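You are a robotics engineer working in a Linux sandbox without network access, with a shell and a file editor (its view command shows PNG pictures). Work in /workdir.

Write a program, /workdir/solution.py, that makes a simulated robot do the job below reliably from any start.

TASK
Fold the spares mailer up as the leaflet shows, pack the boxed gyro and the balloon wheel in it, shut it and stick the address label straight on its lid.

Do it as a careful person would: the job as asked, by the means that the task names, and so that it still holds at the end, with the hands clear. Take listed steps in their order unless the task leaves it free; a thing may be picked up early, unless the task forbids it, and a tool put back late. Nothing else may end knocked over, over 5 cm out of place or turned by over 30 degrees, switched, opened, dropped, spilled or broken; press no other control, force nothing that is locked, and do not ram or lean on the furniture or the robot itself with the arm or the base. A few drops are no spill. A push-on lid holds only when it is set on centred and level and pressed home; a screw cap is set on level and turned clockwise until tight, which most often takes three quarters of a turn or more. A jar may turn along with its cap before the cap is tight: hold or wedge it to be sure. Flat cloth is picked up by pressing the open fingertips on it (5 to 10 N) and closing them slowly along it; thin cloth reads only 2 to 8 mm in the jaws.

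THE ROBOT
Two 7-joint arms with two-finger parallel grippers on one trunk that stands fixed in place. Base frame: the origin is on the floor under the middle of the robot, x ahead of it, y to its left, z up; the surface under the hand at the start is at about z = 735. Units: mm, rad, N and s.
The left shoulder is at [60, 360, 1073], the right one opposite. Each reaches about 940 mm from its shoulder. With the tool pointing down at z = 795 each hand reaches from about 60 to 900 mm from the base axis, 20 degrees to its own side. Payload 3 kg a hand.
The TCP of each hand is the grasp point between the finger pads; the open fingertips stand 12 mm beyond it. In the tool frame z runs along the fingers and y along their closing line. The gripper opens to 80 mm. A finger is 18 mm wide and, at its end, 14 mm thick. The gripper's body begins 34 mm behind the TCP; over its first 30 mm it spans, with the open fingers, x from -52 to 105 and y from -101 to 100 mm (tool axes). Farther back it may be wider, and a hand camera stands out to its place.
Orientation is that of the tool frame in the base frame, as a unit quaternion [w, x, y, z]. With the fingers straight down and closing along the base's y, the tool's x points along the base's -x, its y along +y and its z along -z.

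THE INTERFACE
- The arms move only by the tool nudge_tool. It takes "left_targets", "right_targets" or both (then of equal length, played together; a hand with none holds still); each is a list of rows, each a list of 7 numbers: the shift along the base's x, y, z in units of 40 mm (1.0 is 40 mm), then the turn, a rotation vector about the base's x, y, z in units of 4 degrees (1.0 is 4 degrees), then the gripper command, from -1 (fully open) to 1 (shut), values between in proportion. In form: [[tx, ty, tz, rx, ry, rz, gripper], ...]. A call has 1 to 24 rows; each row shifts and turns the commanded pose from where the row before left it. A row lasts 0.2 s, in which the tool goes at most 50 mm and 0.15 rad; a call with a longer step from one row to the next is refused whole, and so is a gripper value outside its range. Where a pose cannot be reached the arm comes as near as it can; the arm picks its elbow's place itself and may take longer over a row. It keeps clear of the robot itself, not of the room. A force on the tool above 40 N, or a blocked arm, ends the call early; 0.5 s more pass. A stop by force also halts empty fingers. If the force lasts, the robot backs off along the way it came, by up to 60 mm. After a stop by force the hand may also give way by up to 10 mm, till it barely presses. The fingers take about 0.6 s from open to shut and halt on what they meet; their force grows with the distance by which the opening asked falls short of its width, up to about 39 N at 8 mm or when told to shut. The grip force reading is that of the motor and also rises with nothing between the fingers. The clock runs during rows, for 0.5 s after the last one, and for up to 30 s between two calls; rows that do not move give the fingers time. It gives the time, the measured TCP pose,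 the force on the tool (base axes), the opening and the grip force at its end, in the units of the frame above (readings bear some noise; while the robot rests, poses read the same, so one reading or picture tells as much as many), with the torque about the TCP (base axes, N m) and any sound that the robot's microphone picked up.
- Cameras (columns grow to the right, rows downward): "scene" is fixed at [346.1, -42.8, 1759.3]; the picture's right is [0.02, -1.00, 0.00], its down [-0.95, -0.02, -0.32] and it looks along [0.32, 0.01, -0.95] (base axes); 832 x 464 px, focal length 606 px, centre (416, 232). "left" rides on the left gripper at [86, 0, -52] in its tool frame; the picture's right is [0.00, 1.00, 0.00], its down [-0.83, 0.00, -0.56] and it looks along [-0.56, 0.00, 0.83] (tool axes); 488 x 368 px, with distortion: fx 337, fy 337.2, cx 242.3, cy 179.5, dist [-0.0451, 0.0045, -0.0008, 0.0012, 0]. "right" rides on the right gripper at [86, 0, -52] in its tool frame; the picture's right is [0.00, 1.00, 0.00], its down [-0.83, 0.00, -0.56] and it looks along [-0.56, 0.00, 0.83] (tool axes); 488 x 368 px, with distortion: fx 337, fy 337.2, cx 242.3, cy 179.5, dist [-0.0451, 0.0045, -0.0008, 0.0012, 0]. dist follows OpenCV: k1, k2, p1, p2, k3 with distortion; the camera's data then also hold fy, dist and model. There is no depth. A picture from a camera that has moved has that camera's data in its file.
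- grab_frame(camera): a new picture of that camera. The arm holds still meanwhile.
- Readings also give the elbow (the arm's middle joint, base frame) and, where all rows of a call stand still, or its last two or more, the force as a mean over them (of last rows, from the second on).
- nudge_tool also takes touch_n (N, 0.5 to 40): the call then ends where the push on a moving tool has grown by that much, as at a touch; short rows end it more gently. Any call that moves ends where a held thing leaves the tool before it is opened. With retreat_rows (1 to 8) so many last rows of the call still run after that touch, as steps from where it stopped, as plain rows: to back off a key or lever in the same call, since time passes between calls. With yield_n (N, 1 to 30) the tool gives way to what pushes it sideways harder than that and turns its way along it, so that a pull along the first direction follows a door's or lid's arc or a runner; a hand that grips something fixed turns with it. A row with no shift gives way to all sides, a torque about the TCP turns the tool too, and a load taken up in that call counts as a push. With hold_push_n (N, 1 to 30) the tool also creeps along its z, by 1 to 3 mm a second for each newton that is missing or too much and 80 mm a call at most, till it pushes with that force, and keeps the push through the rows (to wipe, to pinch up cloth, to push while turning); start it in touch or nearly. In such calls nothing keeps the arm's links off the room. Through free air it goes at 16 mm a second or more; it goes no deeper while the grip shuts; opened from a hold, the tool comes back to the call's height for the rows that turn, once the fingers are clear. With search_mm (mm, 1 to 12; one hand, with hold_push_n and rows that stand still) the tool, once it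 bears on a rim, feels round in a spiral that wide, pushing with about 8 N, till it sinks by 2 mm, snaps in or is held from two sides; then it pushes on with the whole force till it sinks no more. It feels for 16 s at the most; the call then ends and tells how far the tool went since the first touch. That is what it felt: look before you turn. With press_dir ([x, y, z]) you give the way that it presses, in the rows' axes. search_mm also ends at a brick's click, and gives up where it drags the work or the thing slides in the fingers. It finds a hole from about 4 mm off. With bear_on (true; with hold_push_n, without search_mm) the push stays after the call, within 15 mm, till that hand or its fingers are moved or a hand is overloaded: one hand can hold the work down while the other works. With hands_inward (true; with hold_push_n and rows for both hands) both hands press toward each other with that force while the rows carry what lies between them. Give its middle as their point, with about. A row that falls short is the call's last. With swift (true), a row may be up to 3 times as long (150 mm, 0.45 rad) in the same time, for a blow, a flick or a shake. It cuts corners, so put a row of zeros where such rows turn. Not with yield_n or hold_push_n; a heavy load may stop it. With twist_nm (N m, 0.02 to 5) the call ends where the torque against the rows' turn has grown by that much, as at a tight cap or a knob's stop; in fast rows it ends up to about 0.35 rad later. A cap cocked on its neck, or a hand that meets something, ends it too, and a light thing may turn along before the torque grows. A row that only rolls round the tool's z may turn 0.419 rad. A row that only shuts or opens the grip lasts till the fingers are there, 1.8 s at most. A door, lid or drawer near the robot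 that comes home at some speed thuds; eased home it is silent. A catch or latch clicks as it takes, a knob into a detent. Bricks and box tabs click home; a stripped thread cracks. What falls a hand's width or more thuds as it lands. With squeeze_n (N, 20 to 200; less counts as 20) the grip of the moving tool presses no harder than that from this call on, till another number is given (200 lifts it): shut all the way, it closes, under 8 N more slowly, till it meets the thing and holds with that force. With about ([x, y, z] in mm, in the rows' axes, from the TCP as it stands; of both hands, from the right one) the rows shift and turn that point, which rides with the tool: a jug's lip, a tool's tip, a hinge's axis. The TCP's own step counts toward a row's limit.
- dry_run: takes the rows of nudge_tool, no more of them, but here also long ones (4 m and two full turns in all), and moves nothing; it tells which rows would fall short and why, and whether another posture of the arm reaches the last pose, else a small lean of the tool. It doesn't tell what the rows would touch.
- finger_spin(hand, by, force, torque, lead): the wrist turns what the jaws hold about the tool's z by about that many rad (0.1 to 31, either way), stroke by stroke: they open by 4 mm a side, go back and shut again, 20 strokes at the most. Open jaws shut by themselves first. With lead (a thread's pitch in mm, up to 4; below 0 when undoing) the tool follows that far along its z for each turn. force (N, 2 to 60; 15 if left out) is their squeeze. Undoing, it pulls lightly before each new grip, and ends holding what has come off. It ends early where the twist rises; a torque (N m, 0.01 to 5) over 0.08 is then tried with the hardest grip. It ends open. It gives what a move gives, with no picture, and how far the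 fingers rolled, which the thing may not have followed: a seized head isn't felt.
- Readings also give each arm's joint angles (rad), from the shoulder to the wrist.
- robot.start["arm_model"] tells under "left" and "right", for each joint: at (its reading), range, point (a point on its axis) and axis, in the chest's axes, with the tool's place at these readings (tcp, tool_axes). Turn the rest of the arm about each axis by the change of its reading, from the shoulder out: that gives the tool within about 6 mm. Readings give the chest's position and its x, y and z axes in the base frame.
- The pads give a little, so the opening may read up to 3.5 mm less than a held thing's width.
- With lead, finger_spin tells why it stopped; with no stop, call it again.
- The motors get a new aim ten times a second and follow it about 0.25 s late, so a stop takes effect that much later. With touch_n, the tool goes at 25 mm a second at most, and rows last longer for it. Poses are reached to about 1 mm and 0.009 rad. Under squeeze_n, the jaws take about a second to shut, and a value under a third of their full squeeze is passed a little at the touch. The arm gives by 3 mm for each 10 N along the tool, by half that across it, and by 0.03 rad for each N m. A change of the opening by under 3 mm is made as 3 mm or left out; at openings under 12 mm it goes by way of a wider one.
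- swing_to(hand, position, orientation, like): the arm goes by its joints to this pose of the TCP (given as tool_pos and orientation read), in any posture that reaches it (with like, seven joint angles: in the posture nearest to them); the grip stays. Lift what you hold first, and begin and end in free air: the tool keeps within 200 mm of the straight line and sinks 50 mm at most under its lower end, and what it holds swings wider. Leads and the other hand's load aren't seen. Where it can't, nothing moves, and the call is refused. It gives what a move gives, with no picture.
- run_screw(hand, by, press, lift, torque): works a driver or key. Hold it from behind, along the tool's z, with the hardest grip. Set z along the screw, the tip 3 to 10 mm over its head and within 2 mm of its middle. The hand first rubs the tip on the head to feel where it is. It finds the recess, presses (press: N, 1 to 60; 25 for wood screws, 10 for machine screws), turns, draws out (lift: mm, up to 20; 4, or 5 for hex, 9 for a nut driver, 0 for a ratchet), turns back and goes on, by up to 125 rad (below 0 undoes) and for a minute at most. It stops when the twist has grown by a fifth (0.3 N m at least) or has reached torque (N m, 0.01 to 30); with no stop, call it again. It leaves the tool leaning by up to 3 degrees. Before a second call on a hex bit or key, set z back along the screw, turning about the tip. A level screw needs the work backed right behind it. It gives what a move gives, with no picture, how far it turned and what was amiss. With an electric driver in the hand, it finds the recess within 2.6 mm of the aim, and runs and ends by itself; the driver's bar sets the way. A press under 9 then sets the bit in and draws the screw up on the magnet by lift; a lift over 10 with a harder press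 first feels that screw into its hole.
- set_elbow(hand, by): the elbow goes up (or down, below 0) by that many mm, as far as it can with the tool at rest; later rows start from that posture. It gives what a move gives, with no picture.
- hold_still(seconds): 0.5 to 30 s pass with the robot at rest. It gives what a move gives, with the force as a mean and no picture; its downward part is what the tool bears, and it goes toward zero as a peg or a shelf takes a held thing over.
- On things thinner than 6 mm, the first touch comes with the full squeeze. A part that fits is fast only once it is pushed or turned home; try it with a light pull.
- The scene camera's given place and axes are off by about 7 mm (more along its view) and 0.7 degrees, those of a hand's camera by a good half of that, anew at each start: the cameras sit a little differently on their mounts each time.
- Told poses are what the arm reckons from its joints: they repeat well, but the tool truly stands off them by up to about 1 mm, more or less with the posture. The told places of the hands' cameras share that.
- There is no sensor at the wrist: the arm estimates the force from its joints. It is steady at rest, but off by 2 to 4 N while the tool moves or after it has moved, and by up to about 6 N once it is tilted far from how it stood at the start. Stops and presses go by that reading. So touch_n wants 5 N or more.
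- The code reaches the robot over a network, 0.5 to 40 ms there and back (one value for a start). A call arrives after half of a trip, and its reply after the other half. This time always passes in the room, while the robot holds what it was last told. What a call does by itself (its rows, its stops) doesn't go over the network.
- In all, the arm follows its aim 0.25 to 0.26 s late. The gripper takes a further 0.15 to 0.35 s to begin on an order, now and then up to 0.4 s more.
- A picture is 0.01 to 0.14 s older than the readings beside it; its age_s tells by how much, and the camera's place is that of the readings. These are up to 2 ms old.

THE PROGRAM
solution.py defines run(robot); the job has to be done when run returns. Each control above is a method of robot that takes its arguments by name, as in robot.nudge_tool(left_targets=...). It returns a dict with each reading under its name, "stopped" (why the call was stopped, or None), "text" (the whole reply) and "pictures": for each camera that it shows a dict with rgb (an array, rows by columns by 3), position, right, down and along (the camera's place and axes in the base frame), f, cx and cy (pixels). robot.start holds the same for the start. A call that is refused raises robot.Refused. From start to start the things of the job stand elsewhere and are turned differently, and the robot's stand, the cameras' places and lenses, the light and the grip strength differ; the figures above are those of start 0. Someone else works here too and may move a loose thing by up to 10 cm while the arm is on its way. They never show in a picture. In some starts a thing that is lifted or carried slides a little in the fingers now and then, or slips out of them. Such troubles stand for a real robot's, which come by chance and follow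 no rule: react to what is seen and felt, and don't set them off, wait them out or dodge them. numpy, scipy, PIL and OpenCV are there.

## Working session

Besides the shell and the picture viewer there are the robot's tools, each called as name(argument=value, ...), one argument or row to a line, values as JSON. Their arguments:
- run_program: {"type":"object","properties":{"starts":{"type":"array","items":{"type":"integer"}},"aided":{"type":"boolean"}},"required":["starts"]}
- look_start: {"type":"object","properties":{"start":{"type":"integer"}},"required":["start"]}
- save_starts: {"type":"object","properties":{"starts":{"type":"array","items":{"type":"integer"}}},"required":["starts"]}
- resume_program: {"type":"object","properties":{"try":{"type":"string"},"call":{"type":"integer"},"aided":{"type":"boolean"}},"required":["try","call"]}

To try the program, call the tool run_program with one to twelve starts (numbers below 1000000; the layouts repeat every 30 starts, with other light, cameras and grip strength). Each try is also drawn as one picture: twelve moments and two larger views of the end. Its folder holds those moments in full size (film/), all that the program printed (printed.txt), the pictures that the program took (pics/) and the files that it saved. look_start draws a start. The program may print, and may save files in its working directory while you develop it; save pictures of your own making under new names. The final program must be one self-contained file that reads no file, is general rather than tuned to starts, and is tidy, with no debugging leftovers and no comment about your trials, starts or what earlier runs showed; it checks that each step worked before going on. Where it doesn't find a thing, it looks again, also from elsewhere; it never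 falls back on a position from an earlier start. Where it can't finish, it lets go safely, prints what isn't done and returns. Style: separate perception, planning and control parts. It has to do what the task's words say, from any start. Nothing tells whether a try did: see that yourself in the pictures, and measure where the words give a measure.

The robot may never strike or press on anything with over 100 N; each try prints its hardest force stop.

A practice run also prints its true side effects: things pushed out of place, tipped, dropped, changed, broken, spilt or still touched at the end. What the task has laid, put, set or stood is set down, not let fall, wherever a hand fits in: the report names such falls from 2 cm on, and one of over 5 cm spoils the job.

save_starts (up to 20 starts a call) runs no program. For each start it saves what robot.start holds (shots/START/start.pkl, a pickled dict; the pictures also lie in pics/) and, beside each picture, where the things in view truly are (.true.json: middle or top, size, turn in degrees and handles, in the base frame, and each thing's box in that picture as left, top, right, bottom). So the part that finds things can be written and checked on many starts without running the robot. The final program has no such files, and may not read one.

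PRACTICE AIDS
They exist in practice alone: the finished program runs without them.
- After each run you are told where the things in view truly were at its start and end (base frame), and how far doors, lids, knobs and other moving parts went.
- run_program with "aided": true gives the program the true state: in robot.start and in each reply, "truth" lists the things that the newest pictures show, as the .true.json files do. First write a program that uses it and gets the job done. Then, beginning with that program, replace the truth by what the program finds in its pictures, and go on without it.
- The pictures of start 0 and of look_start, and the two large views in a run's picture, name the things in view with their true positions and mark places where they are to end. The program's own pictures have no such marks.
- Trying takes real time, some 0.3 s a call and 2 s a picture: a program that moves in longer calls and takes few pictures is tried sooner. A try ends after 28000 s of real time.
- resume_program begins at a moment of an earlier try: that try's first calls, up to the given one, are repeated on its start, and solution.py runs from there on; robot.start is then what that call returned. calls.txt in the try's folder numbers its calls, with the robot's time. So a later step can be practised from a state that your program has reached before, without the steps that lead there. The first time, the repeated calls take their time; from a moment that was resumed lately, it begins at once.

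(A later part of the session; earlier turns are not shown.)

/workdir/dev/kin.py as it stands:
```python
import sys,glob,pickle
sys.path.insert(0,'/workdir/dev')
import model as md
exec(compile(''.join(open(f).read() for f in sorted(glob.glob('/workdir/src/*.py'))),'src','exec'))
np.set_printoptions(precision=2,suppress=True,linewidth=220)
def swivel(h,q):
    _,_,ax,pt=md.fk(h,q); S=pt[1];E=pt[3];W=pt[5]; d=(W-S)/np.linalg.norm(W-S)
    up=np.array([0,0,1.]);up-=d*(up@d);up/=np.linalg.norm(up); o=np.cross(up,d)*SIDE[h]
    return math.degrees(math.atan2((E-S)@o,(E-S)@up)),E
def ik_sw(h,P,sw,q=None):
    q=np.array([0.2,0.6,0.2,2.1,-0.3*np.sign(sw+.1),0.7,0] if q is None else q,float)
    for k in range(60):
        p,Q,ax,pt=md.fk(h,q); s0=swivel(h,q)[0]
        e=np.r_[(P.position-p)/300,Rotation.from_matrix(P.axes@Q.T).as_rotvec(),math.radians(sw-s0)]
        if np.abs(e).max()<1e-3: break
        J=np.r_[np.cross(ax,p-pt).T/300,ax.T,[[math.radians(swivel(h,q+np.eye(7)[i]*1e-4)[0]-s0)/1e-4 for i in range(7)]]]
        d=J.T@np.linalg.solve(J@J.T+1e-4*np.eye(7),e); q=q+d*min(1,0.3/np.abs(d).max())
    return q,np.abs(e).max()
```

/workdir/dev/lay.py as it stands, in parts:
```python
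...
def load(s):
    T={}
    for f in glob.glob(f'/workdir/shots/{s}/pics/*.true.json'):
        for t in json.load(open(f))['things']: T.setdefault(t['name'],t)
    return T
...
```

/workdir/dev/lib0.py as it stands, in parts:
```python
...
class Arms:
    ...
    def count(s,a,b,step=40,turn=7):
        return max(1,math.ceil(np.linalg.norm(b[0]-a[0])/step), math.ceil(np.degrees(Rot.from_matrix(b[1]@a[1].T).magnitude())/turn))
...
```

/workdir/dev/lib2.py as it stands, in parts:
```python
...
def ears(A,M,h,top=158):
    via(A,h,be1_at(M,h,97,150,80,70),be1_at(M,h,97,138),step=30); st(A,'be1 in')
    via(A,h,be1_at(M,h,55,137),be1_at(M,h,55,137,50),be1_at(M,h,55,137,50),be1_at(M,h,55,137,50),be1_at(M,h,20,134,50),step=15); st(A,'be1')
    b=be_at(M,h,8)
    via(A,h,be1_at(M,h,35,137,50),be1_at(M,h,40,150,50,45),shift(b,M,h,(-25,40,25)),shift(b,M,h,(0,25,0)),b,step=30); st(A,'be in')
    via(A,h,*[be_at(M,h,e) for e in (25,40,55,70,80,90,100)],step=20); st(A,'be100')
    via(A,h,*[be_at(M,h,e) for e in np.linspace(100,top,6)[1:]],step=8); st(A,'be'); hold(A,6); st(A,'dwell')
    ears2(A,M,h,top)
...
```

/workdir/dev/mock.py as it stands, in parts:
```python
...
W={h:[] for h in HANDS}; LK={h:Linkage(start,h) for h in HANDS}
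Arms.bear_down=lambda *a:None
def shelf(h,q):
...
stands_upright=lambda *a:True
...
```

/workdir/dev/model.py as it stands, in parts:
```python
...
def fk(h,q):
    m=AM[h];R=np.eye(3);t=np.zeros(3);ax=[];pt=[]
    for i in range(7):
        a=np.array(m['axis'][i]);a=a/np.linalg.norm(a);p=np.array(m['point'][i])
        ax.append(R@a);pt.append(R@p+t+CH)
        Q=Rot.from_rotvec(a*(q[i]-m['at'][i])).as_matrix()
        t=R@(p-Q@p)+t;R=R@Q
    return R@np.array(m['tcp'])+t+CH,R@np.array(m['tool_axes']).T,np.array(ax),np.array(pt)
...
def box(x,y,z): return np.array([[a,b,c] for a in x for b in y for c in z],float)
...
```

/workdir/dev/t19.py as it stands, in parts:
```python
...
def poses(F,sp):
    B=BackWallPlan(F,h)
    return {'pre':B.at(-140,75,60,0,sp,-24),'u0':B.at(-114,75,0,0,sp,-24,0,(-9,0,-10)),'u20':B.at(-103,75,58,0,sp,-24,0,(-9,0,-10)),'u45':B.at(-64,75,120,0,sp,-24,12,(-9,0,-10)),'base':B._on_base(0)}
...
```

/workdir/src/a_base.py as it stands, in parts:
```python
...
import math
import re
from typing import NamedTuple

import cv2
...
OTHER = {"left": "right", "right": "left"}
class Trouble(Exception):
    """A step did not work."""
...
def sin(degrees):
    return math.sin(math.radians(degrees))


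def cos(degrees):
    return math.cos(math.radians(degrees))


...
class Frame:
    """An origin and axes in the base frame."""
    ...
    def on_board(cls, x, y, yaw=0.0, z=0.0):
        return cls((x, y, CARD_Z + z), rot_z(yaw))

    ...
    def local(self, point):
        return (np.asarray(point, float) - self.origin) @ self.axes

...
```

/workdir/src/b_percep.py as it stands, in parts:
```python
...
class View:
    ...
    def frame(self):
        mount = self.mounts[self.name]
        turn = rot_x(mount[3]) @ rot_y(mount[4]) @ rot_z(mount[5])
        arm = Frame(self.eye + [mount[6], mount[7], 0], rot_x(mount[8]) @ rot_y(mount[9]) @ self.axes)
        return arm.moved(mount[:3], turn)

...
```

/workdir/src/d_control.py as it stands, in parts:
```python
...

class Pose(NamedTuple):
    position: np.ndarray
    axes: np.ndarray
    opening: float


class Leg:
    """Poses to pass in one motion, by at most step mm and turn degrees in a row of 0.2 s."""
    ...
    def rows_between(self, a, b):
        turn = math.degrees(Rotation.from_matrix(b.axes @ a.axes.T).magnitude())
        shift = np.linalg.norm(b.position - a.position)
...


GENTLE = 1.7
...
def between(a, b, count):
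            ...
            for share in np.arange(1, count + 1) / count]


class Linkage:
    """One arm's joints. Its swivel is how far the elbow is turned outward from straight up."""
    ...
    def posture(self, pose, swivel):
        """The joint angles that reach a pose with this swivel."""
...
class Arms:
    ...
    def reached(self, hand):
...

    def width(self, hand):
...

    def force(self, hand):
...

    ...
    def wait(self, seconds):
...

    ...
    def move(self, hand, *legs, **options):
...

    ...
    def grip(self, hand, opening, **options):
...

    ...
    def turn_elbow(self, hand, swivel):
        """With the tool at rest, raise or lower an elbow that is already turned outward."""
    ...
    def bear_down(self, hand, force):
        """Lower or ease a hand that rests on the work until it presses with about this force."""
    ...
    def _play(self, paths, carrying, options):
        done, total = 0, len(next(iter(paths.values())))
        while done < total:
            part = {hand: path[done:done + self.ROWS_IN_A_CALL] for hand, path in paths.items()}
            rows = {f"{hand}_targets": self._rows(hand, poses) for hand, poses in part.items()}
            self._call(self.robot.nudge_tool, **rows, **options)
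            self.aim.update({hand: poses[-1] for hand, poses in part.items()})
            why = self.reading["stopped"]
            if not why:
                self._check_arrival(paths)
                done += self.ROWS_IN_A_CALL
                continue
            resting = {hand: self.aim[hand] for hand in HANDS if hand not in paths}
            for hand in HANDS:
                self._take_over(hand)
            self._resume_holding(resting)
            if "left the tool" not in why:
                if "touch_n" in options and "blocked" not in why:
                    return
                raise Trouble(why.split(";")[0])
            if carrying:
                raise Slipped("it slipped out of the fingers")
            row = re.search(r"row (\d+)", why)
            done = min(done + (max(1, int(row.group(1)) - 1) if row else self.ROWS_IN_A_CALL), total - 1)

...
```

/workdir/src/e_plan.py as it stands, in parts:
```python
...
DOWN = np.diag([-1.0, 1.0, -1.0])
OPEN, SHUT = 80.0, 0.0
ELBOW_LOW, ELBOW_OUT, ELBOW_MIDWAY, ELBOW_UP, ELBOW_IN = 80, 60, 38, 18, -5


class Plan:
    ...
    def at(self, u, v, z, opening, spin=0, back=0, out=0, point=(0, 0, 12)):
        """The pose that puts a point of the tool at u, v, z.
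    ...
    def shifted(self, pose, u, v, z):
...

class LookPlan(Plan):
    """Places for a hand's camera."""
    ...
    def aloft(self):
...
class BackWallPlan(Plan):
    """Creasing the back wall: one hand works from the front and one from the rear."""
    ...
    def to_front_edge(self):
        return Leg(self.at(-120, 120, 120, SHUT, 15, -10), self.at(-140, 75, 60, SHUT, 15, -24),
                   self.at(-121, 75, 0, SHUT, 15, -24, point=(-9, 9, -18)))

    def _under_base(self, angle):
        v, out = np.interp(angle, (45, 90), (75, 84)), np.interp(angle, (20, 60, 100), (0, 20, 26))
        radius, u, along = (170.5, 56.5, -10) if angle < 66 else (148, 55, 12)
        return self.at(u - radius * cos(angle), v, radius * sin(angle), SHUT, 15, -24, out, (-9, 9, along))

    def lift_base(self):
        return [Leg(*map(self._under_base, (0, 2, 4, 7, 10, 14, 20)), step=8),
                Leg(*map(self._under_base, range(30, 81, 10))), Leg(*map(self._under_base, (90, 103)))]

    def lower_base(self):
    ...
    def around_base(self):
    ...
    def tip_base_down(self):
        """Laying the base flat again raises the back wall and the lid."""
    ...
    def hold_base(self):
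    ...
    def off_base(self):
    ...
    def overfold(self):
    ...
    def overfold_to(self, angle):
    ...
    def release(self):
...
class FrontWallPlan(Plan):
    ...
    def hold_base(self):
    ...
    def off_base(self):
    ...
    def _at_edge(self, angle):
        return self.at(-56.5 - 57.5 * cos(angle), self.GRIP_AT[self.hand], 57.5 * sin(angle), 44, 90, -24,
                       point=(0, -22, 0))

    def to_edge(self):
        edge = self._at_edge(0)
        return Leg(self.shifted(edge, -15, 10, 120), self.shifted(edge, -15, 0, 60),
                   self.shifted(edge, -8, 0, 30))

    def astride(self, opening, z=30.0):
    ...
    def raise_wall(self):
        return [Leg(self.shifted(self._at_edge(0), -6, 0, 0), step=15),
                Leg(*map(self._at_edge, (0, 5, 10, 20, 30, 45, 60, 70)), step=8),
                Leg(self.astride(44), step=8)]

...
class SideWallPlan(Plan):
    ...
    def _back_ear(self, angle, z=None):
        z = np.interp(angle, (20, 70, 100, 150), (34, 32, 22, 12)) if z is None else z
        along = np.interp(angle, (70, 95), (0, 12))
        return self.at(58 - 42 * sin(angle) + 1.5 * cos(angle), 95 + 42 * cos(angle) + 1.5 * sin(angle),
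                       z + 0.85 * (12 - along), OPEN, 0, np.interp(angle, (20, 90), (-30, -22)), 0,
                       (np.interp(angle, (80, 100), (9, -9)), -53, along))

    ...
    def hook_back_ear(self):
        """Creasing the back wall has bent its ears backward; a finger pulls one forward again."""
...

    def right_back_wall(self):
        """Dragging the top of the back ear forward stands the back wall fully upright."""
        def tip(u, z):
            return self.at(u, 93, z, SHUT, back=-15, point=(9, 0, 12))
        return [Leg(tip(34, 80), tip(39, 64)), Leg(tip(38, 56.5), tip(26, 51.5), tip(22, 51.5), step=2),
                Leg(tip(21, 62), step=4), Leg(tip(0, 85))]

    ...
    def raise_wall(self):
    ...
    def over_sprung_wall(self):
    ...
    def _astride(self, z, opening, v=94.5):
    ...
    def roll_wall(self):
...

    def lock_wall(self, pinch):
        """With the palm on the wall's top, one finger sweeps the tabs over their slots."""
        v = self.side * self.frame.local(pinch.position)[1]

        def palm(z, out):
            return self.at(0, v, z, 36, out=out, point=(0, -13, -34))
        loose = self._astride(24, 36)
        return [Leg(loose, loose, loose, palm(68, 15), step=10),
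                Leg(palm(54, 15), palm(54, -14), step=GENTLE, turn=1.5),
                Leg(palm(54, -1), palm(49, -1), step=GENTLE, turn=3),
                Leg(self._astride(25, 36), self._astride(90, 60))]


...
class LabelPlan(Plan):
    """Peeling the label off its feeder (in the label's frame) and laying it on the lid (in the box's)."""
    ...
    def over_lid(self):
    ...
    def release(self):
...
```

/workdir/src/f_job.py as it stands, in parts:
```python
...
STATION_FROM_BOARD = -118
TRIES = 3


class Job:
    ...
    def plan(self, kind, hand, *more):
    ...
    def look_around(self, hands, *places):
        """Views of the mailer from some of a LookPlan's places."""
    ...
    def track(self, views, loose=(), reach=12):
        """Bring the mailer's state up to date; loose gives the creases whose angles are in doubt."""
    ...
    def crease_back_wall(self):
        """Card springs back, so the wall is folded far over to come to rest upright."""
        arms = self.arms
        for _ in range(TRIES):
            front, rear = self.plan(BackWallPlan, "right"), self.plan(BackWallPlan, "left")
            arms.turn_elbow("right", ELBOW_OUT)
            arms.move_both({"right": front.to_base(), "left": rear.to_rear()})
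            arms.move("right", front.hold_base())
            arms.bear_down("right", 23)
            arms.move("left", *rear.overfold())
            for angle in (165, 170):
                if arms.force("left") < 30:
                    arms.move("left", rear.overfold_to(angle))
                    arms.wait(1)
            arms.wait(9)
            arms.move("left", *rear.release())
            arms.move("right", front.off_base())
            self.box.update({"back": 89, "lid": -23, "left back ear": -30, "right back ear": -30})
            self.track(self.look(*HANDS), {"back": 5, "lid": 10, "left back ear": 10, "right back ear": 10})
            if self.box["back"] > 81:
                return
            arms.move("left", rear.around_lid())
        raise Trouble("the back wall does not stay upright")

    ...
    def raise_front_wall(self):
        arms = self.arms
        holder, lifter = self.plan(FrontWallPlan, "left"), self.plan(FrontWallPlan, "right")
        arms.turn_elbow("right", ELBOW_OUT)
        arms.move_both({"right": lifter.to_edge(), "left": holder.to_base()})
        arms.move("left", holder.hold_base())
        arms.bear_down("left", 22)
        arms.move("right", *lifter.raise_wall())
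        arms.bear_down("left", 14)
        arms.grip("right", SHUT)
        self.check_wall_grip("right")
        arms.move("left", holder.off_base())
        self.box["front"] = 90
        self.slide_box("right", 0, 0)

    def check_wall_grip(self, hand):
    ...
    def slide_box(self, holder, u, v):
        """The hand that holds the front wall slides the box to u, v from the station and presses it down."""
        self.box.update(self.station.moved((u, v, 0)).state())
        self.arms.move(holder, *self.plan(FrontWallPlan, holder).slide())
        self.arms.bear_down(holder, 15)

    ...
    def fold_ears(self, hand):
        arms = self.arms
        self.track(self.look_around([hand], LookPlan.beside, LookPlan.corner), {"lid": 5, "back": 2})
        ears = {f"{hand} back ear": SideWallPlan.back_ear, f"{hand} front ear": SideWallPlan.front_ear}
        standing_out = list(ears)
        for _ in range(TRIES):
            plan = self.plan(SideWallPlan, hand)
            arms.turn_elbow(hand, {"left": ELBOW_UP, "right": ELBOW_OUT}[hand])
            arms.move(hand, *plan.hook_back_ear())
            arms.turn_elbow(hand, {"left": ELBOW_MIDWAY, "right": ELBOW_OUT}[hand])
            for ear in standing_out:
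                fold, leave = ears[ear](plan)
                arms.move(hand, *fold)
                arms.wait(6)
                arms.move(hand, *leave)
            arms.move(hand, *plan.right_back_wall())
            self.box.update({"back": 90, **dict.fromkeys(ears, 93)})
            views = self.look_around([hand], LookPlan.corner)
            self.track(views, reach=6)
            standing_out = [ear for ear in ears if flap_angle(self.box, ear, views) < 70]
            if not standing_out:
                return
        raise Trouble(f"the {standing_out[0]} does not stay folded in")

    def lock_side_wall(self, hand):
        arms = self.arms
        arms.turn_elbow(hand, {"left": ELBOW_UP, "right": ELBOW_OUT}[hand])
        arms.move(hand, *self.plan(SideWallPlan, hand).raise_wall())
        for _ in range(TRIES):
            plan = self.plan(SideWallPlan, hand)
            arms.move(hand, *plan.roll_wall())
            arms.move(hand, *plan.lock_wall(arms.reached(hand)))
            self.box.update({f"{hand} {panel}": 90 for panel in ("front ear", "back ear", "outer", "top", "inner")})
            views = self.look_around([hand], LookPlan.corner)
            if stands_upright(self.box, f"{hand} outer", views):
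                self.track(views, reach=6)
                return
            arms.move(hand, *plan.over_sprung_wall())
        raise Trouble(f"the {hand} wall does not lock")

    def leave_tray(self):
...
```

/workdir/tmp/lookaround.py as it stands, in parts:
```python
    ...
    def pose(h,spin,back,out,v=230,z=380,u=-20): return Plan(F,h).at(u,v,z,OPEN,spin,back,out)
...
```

View /workdir/tmp/m.png

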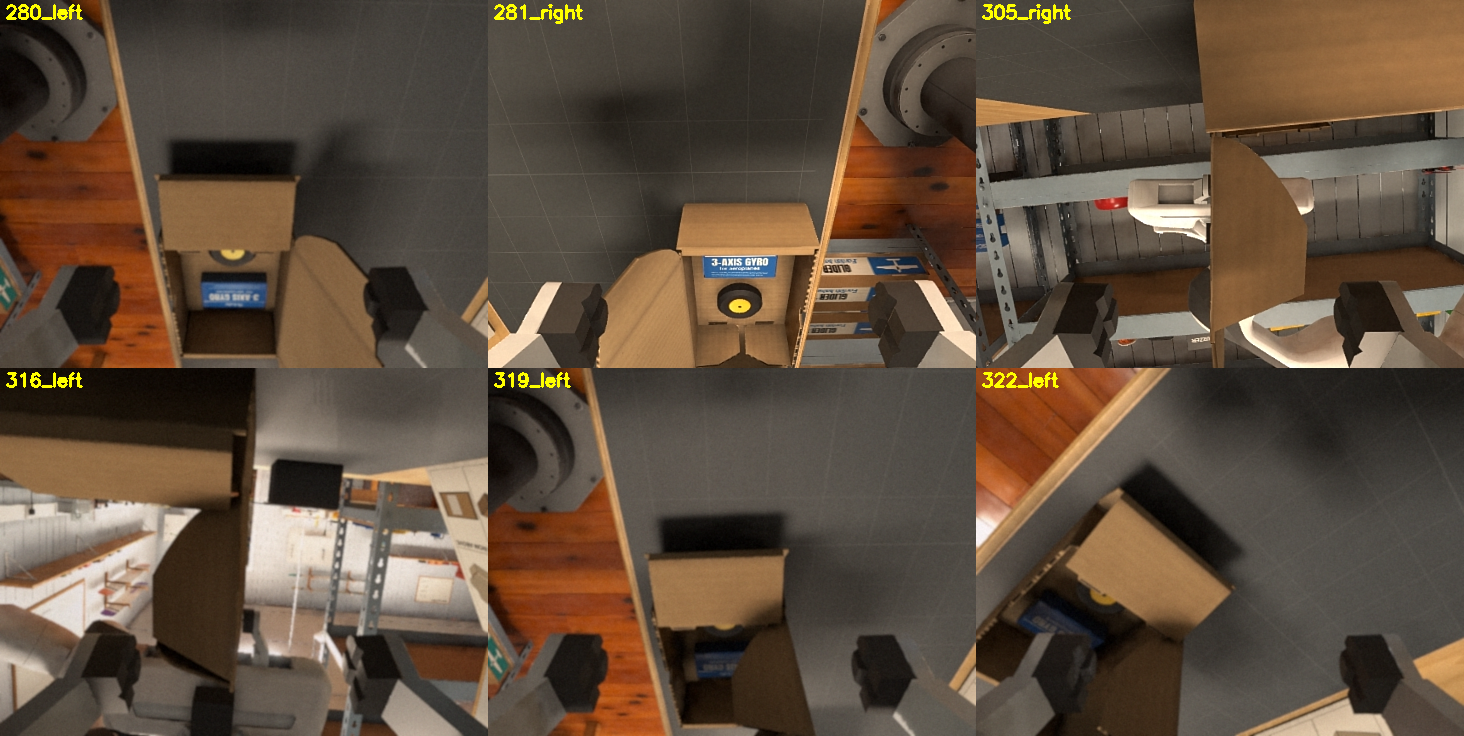

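```bash
cd /workdir
python3 - <<'E'
import re
def sub(path,a,b,n=1):
    s=open(path).read(); assert s.count(a)>=1,(path,a); open(path,'w').write(s.replace(a,b,n))
P='src/e_plan.py'; J='src/f_job.py'; C='src/d_control.py'
sub('src/a_base.py','import re\nfrom typing','import re\nfrom contextlib import suppress\nfrom typing')
sub(C,'''class Pose(NamedTuple):''','''class Blocked(Trouble):
    """A move ended early because the hand met something."""


class Pose(NamedTuple):''')
sub(C,'raise Trouble(why.split(";")[0])','raise Blocked(why.split(";")[0])')
sub(P,'''        return Leg(self.at(-120, 120, 120, SHUT, 15, -10), self.at(-140, 75, 60, SHUT, 15, -24),
                   self.at(-121, 75, 0, SHUT, 15, -24, point=(-9, 9, -18)))
''','''        return Leg(self.at(-105, 90, 120, SHUT, 15), self.at(-140, 75, 30, SHUT, 15, -8, -12),
                   self.at(-140, 75, -15, SHUT, 15, -14, -12))
''')
sub(P,'np.interp(angle, (20, 60, 100), (0, 20, 26))','np.interp(angle, (20, 60, 100), (-12, 14, 26))')
sub(P,'''        return [Leg(*map(self._under_base, (0, 2, 4, 7, 10, 14, 20)), step=8),''','''        return [Leg(self.shifted(self._under_base(0), -10, 0, -7), *map(self._under_base, (0, 2, 4, 7, 10, 14, 20)),
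                    step=8),''')
sub(P,'''        return self.at(-56.5 - 57.5 * cos(angle), self.GRIP_AT[self.hand], 57.5 * sin(angle), 44, 90, -24,
                       point=(0, -22, 0))

    def to_edge(self):
        edge = self._at_edge(0)
        return Leg(self.shifted(edge, -15, 10, 120), self.shifted(edge, -15, 0, 60),
                   self.shifted(edge, -8, 0, 30))
''','''        return self.at(-56.5 - 57.5 * cos(angle), self.GRIP_AT[self.hand], 57.5 * sin(angle), 44, 90, -24,
                       np.interp(angle, (45, 70), (-8, 0)), (0, -22, 0))

    def to_edge(self):
        return Leg(self.at(-100, 80, 120, 44, 90), self.at(-110, self.GRIP_AT[self.hand], 45, 44, 90, -12, -8),
                   self.shifted(self._at_edge(0), -8, 0, 20))
''')
sub(P,'''                Leg(self.astride(44), step=8)]''','''                Leg(self.astride(44), step=8), Leg(self.astride(16))]''')
sub(P,'np.interp(angle, (20, 70, 100, 150), (34, 32, 22, 12))','np.interp(angle, (100, 125, 150), (35, 22, 12))')
sub(P,'''    def lock_wall(self, pinch):
        """With the palm on the wall's top, one finger sweeps the tabs over their slots."""
        v = self.side * self.frame.local(pinch.position)[1]

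        def palm(z, out):
            return self.at(0, v, z, 36, out=out, point=(0, -13, -34))
        loose = self._astride(24, 36)
        return [Leg(loose, loose, loose, palm(68, 15), step=10),
                Leg(palm(54, 15), palm(54, -14), step=GENTLE, turn=1.5),
                Leg(palm(54, -1), palm(49, -1), step=GENTLE, turn=3),
                Leg(self._astride(25, 36), self._astride(90, 60))]
''','''    def palm_at(self, pose):
        """The palm's v and z."""
        _, v, z = self.frame.local(pose.position + pose.axes @ (0, 0, -PALM))
        return self.side * v, z

    def close_on_tabs(self, v):
        """With the palm on the wall's top, the jaws draw the tabs over their slots without clamping the wall."""
        def palm(z, opening):
            return self.at(0, v, z, opening, point=(0, 0, -PALM))
        return [Leg(palm(70, 26), palm(70, 26), palm(66, 26), step=4), Leg(palm(55, 26), step=GENTLE),
                Leg(palm(55, 10)), Leg(palm(50, 10), step=1), Leg(palm(50, 26))]

    def sweep_tabs(self, v):
        """With the palm on the wall's top, one finger sweeps the tabs over their slots."""
        def palm(z, out):
            return self.at(0, v, z, 36, out=out, point=(0, -13, -PALM))
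        return [Leg(palm(68, 15), step=10), Leg(palm(54, 15), palm(54, -19), step=GENTLE, turn=1.5),
                Leg(palm(54, -1), palm(49, -1), step=GENTLE, turn=3)]

    def leave_wall(self):
        return Leg(self._astride(25, 36), self._astride(90, 60))
''')
sub(P,'OPEN, SHUT = 80.0, 0.0\n','OPEN, SHUT = 80.0, 0.0\nPALM = 34.0\n')
sub(J,'''        arms.move("left", holder.hold_base())
        arms.bear_down("left", 22)
        arms.move("right", *lifter.raise_wall())
        arms.bear_down("left", 14)
        arms.grip("right", SHUT)
        self.check_wall_grip("right")
        arms.move("left", holder.off_base())
''','''        arms.move("left", holder.hold_base())
        arms.bear_down("left", 20)
        arms.move("right", *lifter.raise_wall())
        arms.move("left", holder.off_base())
        arms.grip("right", SHUT)
        self.check_wall_grip("right")
''')
sub(J,'''            arms.move("left", *rear.overfold())
            for angle in (165, 170):
                if arms.force("left") < 30:
                    arms.move("left", rear.overfold_to(angle))
                    arms.wait(1)
            arms.wait(9)
''','''            with suppress(Blocked):
                arms.move("left", *rear.overfold())
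                for angle in (165, 170):
                    if arms.force("left") < 30:
                        arms.move("left", rear.overfold_to(angle))
                        arms.wait(1)
            arms.wait(9)
''')
sub(J,'''            arms.move(hand, *plan.hook_back_ear())
            arms.turn_elbow(hand, {"left": ELBOW_MIDWAY, "right": ELBOW_OUT}[hand])
            for ear in standing_out:
                fold, leave = ears[ear](plan)
                arms.move(hand, *fold)
                arms.wait(6)
                arms.move(hand, *leave)
            arms.move(hand, *plan.right_back_wall())
''','''            try:
                if f"{hand} back ear" in standing_out:
                    arms.move(hand, *plan.hook_back_ear())
                arms.turn_elbow(hand, {"left": ELBOW_MIDWAY, "right": ELBOW_OUT}[hand])
                for ear in standing_out:
                    fold, leave = ears[ear](plan)
                    arms.move(hand, *fold)
                    arms.wait(6)
                    arms.move(hand, *leave)
                arms.move(hand, *plan.right_back_wall())
            except Blocked:
                arms.move(hand, plan.away_from(arms.aim[hand]))
                arms.bear_down(OTHER[hand], HOLDING_FORCE)
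''')
sub(P,'''    def right_back_wall(self):''','''    def away_from(self, pose):
        return Leg(self.shifted(pose, -10, 5, 60), self.shifted(pose, -20, 70, 90), step=15)

    def right_back_wall(self):''')
sub(J,'''            arms.move(hand, *plan.roll_wall())
            arms.move(hand, *plan.lock_wall(arms.reached(hand)))
            self.box.update({f"{hand} {panel}": 90 for panel in ("front ear", "back ear", "outer", "top", "inner")})
            views = self.look_around([hand], LookPlan.corner)
            if stands_upright(self.box, f"{hand} outer", views):
                self.track(views, reach=6)
                return
            arms.move(hand, *plan.over_sprung_wall())
        raise Trouble(f"the {hand} wall does not lock")
''','''            with suppress(Blocked):
                arms.move(hand, *plan.roll_wall())
            sunk = 7 < arms.width(hand) < 14 and self.sink_tabs(hand, plan)
            arms.move(hand, plan.leave_wall())
            self.box.update({f"{hand} {panel}": 90 for panel in SIDE_PANELS})
            views = self.look_around([hand], LookPlan.corner)
            if sunk and stands_upright(self.box, f"{hand} outer", views):
                self.track(views, reach=6)
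                return
            arms.move(hand, *plan.over_sprung_wall())
        raise Trouble(f"the {hand} wall does not lock")

    def sink_tabs(self, hand, plan):
        """Work the tabs of a pinched wall into their slots; its top then lies level with the other walls."""
        arms = self.arms
        v, _ = plan.palm_at(arms.reached(hand))
        for legs in (plan.close_on_tabs(v), plan.sweep_tabs(v)):
            arms.bear_down(OTHER[hand], HOLDING_FORCE)
            with suppress(Blocked):
                arms.move(hand, *legs)
                if plan.palm_at(arms.reached(hand))[1] < LOCKED_TOP:
                    return True
        return False
''')
sub(J,'TRIES = 3\n','''SIDE_PANELS = ("front ear", "back ear", "outer", "top", "inner")
LOCKED_TOP = 60.0
HOLDING_FORCE = 16
TRIES = 3
''')
sub(J,'self.arms.bear_down(holder, 15)','self.arms.bear_down(holder, HOLDING_FORCE)')
E
for s in 3 7 19; do python3 dev/mock.py $s | cut -c1-150 > tmp/mock$s.txt & done; wait; cat tmp/mock3.txt; head -12 tmp/mock7.txt; head -12 tmp/mock19.txt
```

```text
finding the things       t= 10  | l q6  0.78 sw  -0..  6 lim 0.79(4) shelf   18 | r q6  0.67 sw  -2..  1 lim 0.60(4) 
placing the blank        t= 25  | l q6  0.53 sw  -6..  3 lim 0.06(7) shelf   58 | r q6  0.35 sw  -2..  1 lim 0.47(7) 
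raising the back wall    t= 60  | l q6  0.77 sw   3.. 37 lim 0.40(2) shelf   57 | r q6  0.25 sw  -1.. 58 lim 0.25(4) 
creasing the back wall   t= 97  | l q6  0.88 sw   8.. 35 lim 0.53(2) shelf   33 | r q6  0.81 sw  48.. 58 lim 0.31(7) 
raising the front wall   t=114  | l q6  0.54 sw   4.. 10 lim 0.82(4) shelf   35 | r q6  0.84 sw  49.. 58 lim 0.35(4) 
taking it in the left hand t=121  | l q6  0.64 sw  10.. 20 lim 0.82(4) shelf   53 | r q6  0.95 sw  54.. 55 lim 0.47(4) 
folding the right ears   t=173  |                                                 | r q6  0.67 sw  46.. 81 lim 0.19(2) 
TROUBLE the right wall does not lock
locking the right wall   t=222  |                                                 | r q6  0.57 sw  40.. 65 lim 0.50(2) 
taking it in the right hand t=235  | l q6  0.64 sw  11.. 20 lim 0.73(4) shelf   31 | r q6  0.78 sw  59.. 61 lim 0.47(4) 
folding the left ears    t=288  | l q6  0.28 sw  14.. 42 lim 0.54(7) shelf   29 |                                                
TROUBLE the left wall does not lock
locking the left wall    t=338  | l q6  0.41 sw   6.. 28 lim 0.63(2) shelf   45 |                                                
letting go of the tray   t=355  | l q6  0.63 sw  -4.. 12 lim 0.81(4) shelf   59 | r q6  1.02 sw  52.. 61 lim 0.48(4) 
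packing the gyro         t=376  | l q6  0.42 sw -15.. -2 lim 0.74(4) shelf   48 |                                                
packing the wheel        t=393  | l q6  0.39 sw -14.. -5 lim 0.72(4) shelf   58 |                                                
creasing the wings       t=447  | l q6  0.64 sw -12..  4 lim 0.80(4) shelf   58 | r q6  0.84 sw  18.. 75 lim 0.33(2) 
shutting the lid         t=481  | l q6  0.43 sw  -4..  3 lim 0.71(4) shelf   58 | r q6  0.88 sw  49.. 58 lim 0.52(4) 
peeling the label        t=502  |                                                 | r q6  0.32 sw  43.. 62 lim 0.34(5) 
sticking the label on    t=557  | l q6  0.73 sw -14..  9 lim 0.80(2) shelf   60 | r q6  0.35 sw  46.. 57 lim 0.09(4) 
finding the things       t= 10  | l q6  0.75 sw   0..  4 lim 0.86(4) shelf   52 | r q6  0.67 sw  -2..  1 lim 0.56(4) 
placing the blank        t= 25  | l q6  0.50 sw  -5..  2 lim 0.09(7) shelf   60 | r q6  0.36 sw  -2..  1 lim 0.42(7) 
raising the back wall    t= 59  | l q6  0.75 sw   3.. 36 lim 0.47(2) shelf   60 | r q6  0.26 sw  -1.. 58 lim 0.29(7) 
creasing the back wall   t= 97  | l q6  0.84 sw   7.. 35 lim 0.57(2) shelf   54 | r q6  0.84 sw  48.. 58 lim 0.28(7) 
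raising the front wall   t=114  | l q6  0.51 sw   4.. 11 lim 0.76(4) shelf   57 | r q6  0.86 sw  49.. 59 lim 0.40(4) 
taking it in the left hand t=121  | l q6  0.60 sw  10.. 20 lim 0.75(4) shelf   60 | r q6  0.97 sw  55.. 56 lim 0.49(4) 
folding the right ears   t=173  |                                                 | r q6  0.70 sw  47.. 81 lim 0.20(2) 
TROUBLE the right wall does not lock
locking the right wall   t=222  |                                                 | r q6  0.58 sw  42.. 65 lim 0.49(2) 
taking it in the right hand t=233  | l q6  0.60 sw  10.. 20 lim 0.67(4) shelf   50 | r q6  0.69 sw  54.. 56 lim 0.49(4) 
folding the left ears    t=285  | l q6  0.29 sw  13.. 43 lim 0.55(2) shelf   43 |                                                
TROUBLE the left wall does not lock
finding the things       t= 10  | l q6  0.68 sw  -2..  3 lim 0.62(4) shelf   60 | r q6  0.74 sw  -0..  3 lim 0.84(4) 
placing the blank        t= 25  | l q6  0.36 sw   1..  3 lim 0.31(7) shelf   60 | r q6  0.49 sw  -7..  1 lim 0.14(7) 
raising the back wall    t= 60  | l q6  0.65 sw   2.. 34 lim 0.66(4) shelf   60 | r q6  0.45 sw  -0.. 58 lim 0.29(7) 
creasing the back wall   t= 97  | l q6  0.77 sw   3.. 33 lim 0.72(2) shelf   60 | r q6  0.99 sw  51.. 58 lim 0.22(7) 
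raising the front wall   t=114  | l q6  0.38 sw  -6.. 15 lim 0.47(4) shelf   60 | r q6  1.04 sw  52.. 63 lim 0.51(2) 
taking it in the left hand t=121  | l q6  0.46 sw   6.. 19 lim 0.41(4) shelf   60 | r q6  1.10 sw  60.. 62 lim 0.51(2) 
folding the right ears   t=173  |                                                 | r q6  0.62 sw  47.. 77 lim 0.22(2) 
TROUBLE the right wall does not lock
locking the right wall   t=222  |                                                 | r q6  0.64 sw  53.. 65 lim 0.44(2) 
taking it in the right hand t=238  | l q6  0.46 sw -31.. 19 lim 0.40(4) shelf   60 | r q6  0.72 sw  62.. 64 lim 0.44(2) 
folding the left ears    t=291  | l q6  0.30 sw  19.. 49 lim 0.56(2) shelf   60 |                                                
TROUBLE the left wall does not lock
```

```bash
cd /workdir; sed -i 's/^Arms.bear_down=lambda \*a:None/Arms.bear_down=lambda *a:None\n_w=Arms.width; Arms.width=lambda s,h:{"lock_side_wall":9,"crease_wing":5.5}.get(sys._getframe(1).f_code.co_name,_w(s,h))/' dev/mock.py; python3 dev/mock.py 3 q | cut -c1-200 > tmp/q3.txt; sed -n '/placing the blank/,/creasing the back wall/p' tmp/q3.txt | grep "'r'" | sed "s/('l', [^)]*)//"; sed -n '/shutting the lid/,$p' tmp/q3.txt | grep "'r'"
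```

```text
18 swing_elbow:2 ('r', [-0.11, -0.19, 0.08, 2.4, 0.02, 0.94, -0.74], -1, 999)
19 raise_back_wall:5  ('r', [-0.8, 0.75, 1.03, 2.67, -1.85, 0.87, 1.56], 38, 999)
21 raise_back_wall:7 ('r', [-0.89, 0.6, 1.17, 2.7, -1.91, 0.83, 1.62], 32, 999)
22 raise_back_wall:7 ('r', [-1.25, 0.7, 1.27, 2.49, -1.6, 0.26, 1.15], 38, 999)
23 raise_back_wall:7 ('r', [-1.16, 0.87, 1.18, 2.33, -1.47, 0.26, 0.96], 45, 999)
25 raise_back_wall:9 ('r', [-1.19, 0.5, 1.32, 2.66, -1.84, 0.43, 1.51], 28, 999)
26 raise_back_wall:10  ('r', [-1.31, 0.48, 1.67, 2.52, -0.79, 0.75, 0.96], 28, 999)
27 raise_back_wall:11 ('r', [-0.61, 0.57, 0.83, 2.55, -1.37, 0.43, 1.45], 24, 999)
28 raise_back_wall:11 ('r', [-1.78, 0.53, 1.88, 2.65, -0.73, 0.81, -0.0], 30, 999)
30 crease_back_wall:6  ('r', [-0.81, 1.01, 1.12, 2.44, -1.94, 0.88, 1.75], 52, 999)
31 crease_back_wall:7 ('r', [-0.79, 1.03, 1.09, 2.42, -1.98, 0.88, 1.77], 53, 999)
43 crease_back_wall:17 ('r', [-1.62, 0.95, 1.74, 2.61, -1.09, 1.12, 0.23], 54, 999)
240 locate:4 ('r', [-1.49, 0.69, 1.55, 1.95, -0.68, 1.43, 0.3], 43, 999)
242 peel_label:4 ('r', [-1.28, 0.83, 1.26, 1.9, -0.84, 1.25, 0.33], 45, 999)
244 peel_label:5 ('r', [-1.49, 1.01, 1.53, 1.95, -1.06, 1.34, -1.16], 60, 999)
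246 peel_label:8 ('r', [-1.88, 1.04, 1.66, 2.27, -1.18, 1.14, -1.18], 62, 999)
247 peel_label:10 ('r', [-1.67, 1.08, 1.14, 2.35, -2.52, 0.44, -0.15], 55, 999)
248 peel_label:10 ('r', [-1.57, 1.09, 1.12, 2.24, -2.45, 0.43, -0.19], 55, 999)
250 peel_label:12 ('r', [-1.57, 1.09, 1.12, 2.24, -2.45, 0.43, -0.19], 55, 999)
251 peel_label:13 ('r', [-1.54, 0.96, 1.18, 2.2, -2.22, 0.36, -0.28], 49, 999)
252 peel_label:13 ('r', [-1.63, 0.85, 1.25, 2.28, -2.15, 0.32, -0.29], 46, 999)
254 stick_label:3 ('r', [-1.14, 0.85, 1.52, 2.63, -2.17, 0.99, 0.36], 48, 999)
257 stick_label:5 ('r', [-1.08, 0.86, 1.44, 2.6, -2.22, 0.99, 0.39], 49, 999)
258 stick_label:5 ('r', [-1.05, 0.87, 1.4, 2.59, -2.26, 1.0, 0.4], 49, 999)
259 stick_label:5 ('r', [-0.96, 0.91, 1.28, 2.62, -2.38, 1.06, 0.51], 51, 999)
263 stick_label:8 ('r', [-0.97, 0.91, 1.29, 2.62, -2.37, 1.05, 0.49], 50, 999)
264 stick_label:8 ('r', [-0.99, 0.9, 1.31, 2.68, -2.37, 1.09, 0.54], 50, 999)
265 stick_label:8 ('r', [-1.02, 0.88, 1.35, 2.74, -2.35, 1.1, 0.56], 50, 999)
266 stick_label:8 ('r', [-1.25, 0.85, 1.66, 2.83, -2.16, 1.08, 0.46], 49, 999)
268 stick_label:10 ('r', [-2.21, 1.04, 1.89, 2.94, -1.65, 0.77, -0.55], 57, 999)
```

```bash
cd /workdir; cat > dev/t23.py <<'E'
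from kin import *
start=pickle.load(open('/workdir/shots/0/start.pkl','rb')); L=Linkage(start,'right')
for x,y in ((527,-140),(560,-140),(590,-140),(527,-70),(560,-70),(527,0),(527,100)):
    P=LabelPlan(Frame.on_board(x,y),'right'); end=P.release()[2].poses[-1]
    for nm,p in (('over',P.over_lid().poses[0]),('end',end)):
        print(x,y,nm,' | '.join('%d: q4 %.2f q6 %.2f q5 %.1f'%(sw,*ik_sw('right',p,sw,[-sw/60,0.9,sw/50,2.5,-2,0.6,0.5])[0][[3,5,4]]) for sw in (30,50,70,90)))
E
cd dev; python3 t23.py
```

```text
527 -140 over 30: q4 2.59 q6 0.74 q5 -2.1 | 50: q4 2.63 q6 1.01 q5 -2.2 | 70: q4 2.66 q6 1.27 q5 -2.3 | 90: q4 2.70 q6 1.50 q5 -2.4
527 -140 end 30: q4 2.69 q6 0.86 q5 -2.3 | 50: q4 2.74 q6 1.11 q5 -2.4 | 70: q4 2.77 q6 1.33 q5 -2.5 | 90: q4 2.81 q6 1.52 q5 -2.6
560 -140 over 30: q4 2.50 q6 0.71 q5 -2.1 | 50: q4 2.54 q6 0.97 q5 -2.2 | 70: q4 2.57 q6 1.23 q5 -2.3 | 90: q4 2.61 q6 1.46 q5 -2.4
560 -140 end 30: q4 2.61 q6 0.82 q5 -2.3 | 50: q4 2.65 q6 1.06 q5 -2.4 | 70: q4 2.69 q6 1.28 q5 -2.5 | 90: q4 2.72 q6 1.47 q5 -2.6
590 -140 over 30: q4 2.41 q6 0.68 q5 -2.1 | 50: q4 2.45 q6 0.94 q5 -2.2 | 70: q4 2.48 q6 1.19 q5 -2.3 | 90: q4 2.52 q6 1.42 q5 -2.4
590 -140 end 30: q4 2.52 q6 0.78 q5 -2.3 | 50: q4 2.57 q6 1.02 q5 -2.4 | 70: q4 2.61 q6 1.24 q5 -2.5 | 90: q4 2.64 q6 1.43 q5 -2.6
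527 -70 over 30: q4 2.49 q6 0.83 q5 -2.0 | 50: q4 2.52 q6 1.11 q5 -2.1 | 70: q4 2.55 q6 1.37 q5 -2.2 | 90: q4 2.59 q6 1.61 q5 -2.4
527 -70 end 30: q4 2.58 q6 0.93 q5 -2.1 | 50: q4 2.62 q6 1.19 q5 -2.2 | 70: q4 2.65 q6 1.43 q5 -2.4 | 90: q4 2.69 q6 1.64 q5 -2.5
560 -70 over 30: q4 2.40 q6 0.79 q5 -2.0 | 50: q4 2.43 q6 1.07 q5 -2.1 | 70: q4 2.47 q6 1.33 q5 -2.2 | 90: q4 2.50 q6 1.56 q5 -2.4
560 -70 end 30: q4 2.50 q6 0.89 q5 -2.2 | 50: q4 2.54 q6 1.14 q5 -2.2 | 70: q4 2.57 q6 1.38 q5 -2.4 | 90: q4 2.61 q6 1.59 q5 -2.6
527 0 over 30: q4 2.35 q6 0.90 q5 -1.9 | 50: q4 2.38 q6 1.18 q5 -2.0 | 70: q4 2.41 q6 1.44 q5 -2.2 | 90: q4 2.44 q6 1.68 q5 -2.4
527 0 end 30: q4 2.43 q6 0.97 q5 -2.0 | 50: q4 2.47 q6 1.25 q5 -2.1 | 70: q4 2.50 q6 1.50 q5 -2.3 | 90: q4 2.53 q6 1.72 q5 -2.5
527 100 over 30: q4 2.11 q6 0.97 q5 -1.8 | 50: q4 2.13 q6 1.24 q5 -1.9 | 70: q4 2.15 q6 1.50 q5 -2.1 | 90: q4 2.19 q6 1.73 q5 -2.4
527 100 end 30: q4 2.18 q6 1.02 q5 -1.9 | 50: q4 2.21 q6 1.29 q5 -2.0 | 70: q4 2.24 q6 1.54 q5 -2.2 | 90: q4 2.27 q6 1.76 q5 -2.4
```

```bash
cd /workdir; cat > dev/t24.py <<'E'
from kin import *
start=pickle.load(open('/workdir/shots/0/start.pkl','rb')); L=Linkage(start,'right')
def follow(h,q,P):
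    for k in range(8):
        p,Q,ax,pt=md.fk(h,q); e=np.r_[(P.position-p)/1000,Rotation.from_matrix(P.axes@Q.T).as_rotvec()]
        if np.abs(e).max()<1e-4: break
        J=np.r_[np.cross(ax,p-pt).T/1000,ax.T]; q=q+J.T@np.linalg.solve(J@J.T+1e-5*np.eye(6),e)
    return q
for x,y in ((527,-145),(530,-60),(530,96)):
    F=Frame.on_board(x,y); P=BackWallPlan(F,'right'); a=LookPlan(F,'right').aloft(); q=L.posture(a,60); out=[]
    for leg in [P.to_front_edge(),*P.lift_base(),P.lower_base(),P.around_base(),*P.tip_base_down()]:
        o=''
        for b in leg.poses:
            m=0;m7=0
            for p in between(a,b,leg.rows_between(a,b)): q=follow('right',q,p); m=max(m,q[3]); m7=max(m7,q[6])
            a=b; o+=' %.2f/%.1f/%.1f/%d'%(m,q[5],m7,swivel('right',q)[0])
        print(o)
    print()
E
cd dev; python3 t24.py
```

```text
 2.68/0.9/0.9/46 2.71/0.8/1.3/34 2.69/0.8/1.6/36
 2.66/0.9/1.8/37 2.65/0.9/1.8/37 2.65/0.9/1.7/36 2.66/0.9/1.7/35 2.67/0.9/1.7/34 2.68/0.9/1.7/33 2.69/0.8/1.7/32 2.69/0.8/1.7/29
 2.70/0.6/1.6/27 2.68/0.5/1.5/26 2.64/0.4/1.5/28 2.59/0.3/1.4/30 2.55/0.2/1.3/32 2.49/0.2/1.1/34
 2.43/0.2/1.0/38 2.34/0.2/0.9/42
 2.43/0.2/1.0/37 2.49/0.2/1.1/33 2.54/0.2/1.3/29 2.58/0.2/1.4/27 2.63/0.3/1.5/24 2.65/0.4/1.5/24
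 2.74/0.2/1.5/24 2.81/0.8/1.1/28 2.63/0.7/1.0/22
 2.52/0.6/0.9/19 2.54/0.5/0.9/18 2.59/0.5/1.0/17 2.61/0.4/1.1/17 2.61/0.4/1.2/18 2.60/0.4/1.3/18 2.56/0.4/1.4/19
 2.56/0.3/1.6/14 2.74/0.7/1.3/18

 2.57/0.9/1.0/46 2.58/0.9/1.4/37 2.55/0.9/1.6/37
 2.53/1.0/1.8/37 2.51/0.9/1.8/36 2.52/0.9/1.8/36 2.52/0.9/1.8/35 2.53/0.9/1.8/34 2.54/0.9/1.7/34 2.55/0.9/1.7/33 2.56/0.9/1.7/31
 2.58/0.7/1.6/29 2.57/0.6/1.6/28 2.54/0.5/1.6/29 2.50/0.4/1.5/31 2.45/0.3/1.5/33 2.40/0.3/1.4/35
 2.33/0.3/1.3/38 2.24/0.3/1.2/42
 2.33/0.3/1.3/38 2.40/0.3/1.4/35 2.45/0.3/1.5/32 2.50/0.4/1.5/30 2.54/0.5/1.6/28 2.56/0.5/1.6/27
 2.63/0.4/1.6/30 2.65/0.8/1.4/30 2.48/0.8/1.2/29
 2.36/0.8/1.2/30 2.38/0.7/1.2/29 2.42/0.7/1.3/28 2.45/0.6/1.3/28 2.45/0.6/1.4/28 2.45/0.6/1.5/28 2.42/0.5/1.5/29
 2.42/0.5/1.7/24 2.59/0.8/1.4/32

 2.26/1.0/1.2/50 2.24/1.1/1.5/45 2.19/1.1/1.6/43
 2.18/1.1/1.8/40 2.17/1.1/1.8/40 2.18/1.1/1.7/40 2.18/1.1/1.7/40 2.19/1.1/1.7/39 2.20/1.1/1.7/39 2.21/1.1/1.7/39 2.21/1.1/1.7/38
 2.25/1.0/1.7/37 2.26/0.8/1.7/37 2.26/0.7/1.7/37 2.24/0.6/1.7/38 2.21/0.6/1.6/39 2.16/0.5/1.6/41
 2.10/0.5/1.5/43 2.01/0.4/1.5/46
 2.10/0.5/1.5/43 2.16/0.5/1.6/41 2.21/0.6/1.6/39 2.24/0.6/1.7/38 2.26/0.7/1.7/37 2.26/0.8/1.7/37
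 2.35/0.7/1.7/40 2.32/1.0/1.6/41 2.10/1.1/1.5/44
 1.99/1.0/1.4/45 2.01/1.0/1.5/44 2.05/1.0/1.5/44 2.08/0.9/1.6/44 2.09/0.9/1.6/44 2.09/0.9/1.6/44 2.08/0.8/1.7/44
 2.07/0.9/1.8/40 2.30/1.0/1.6/45
```

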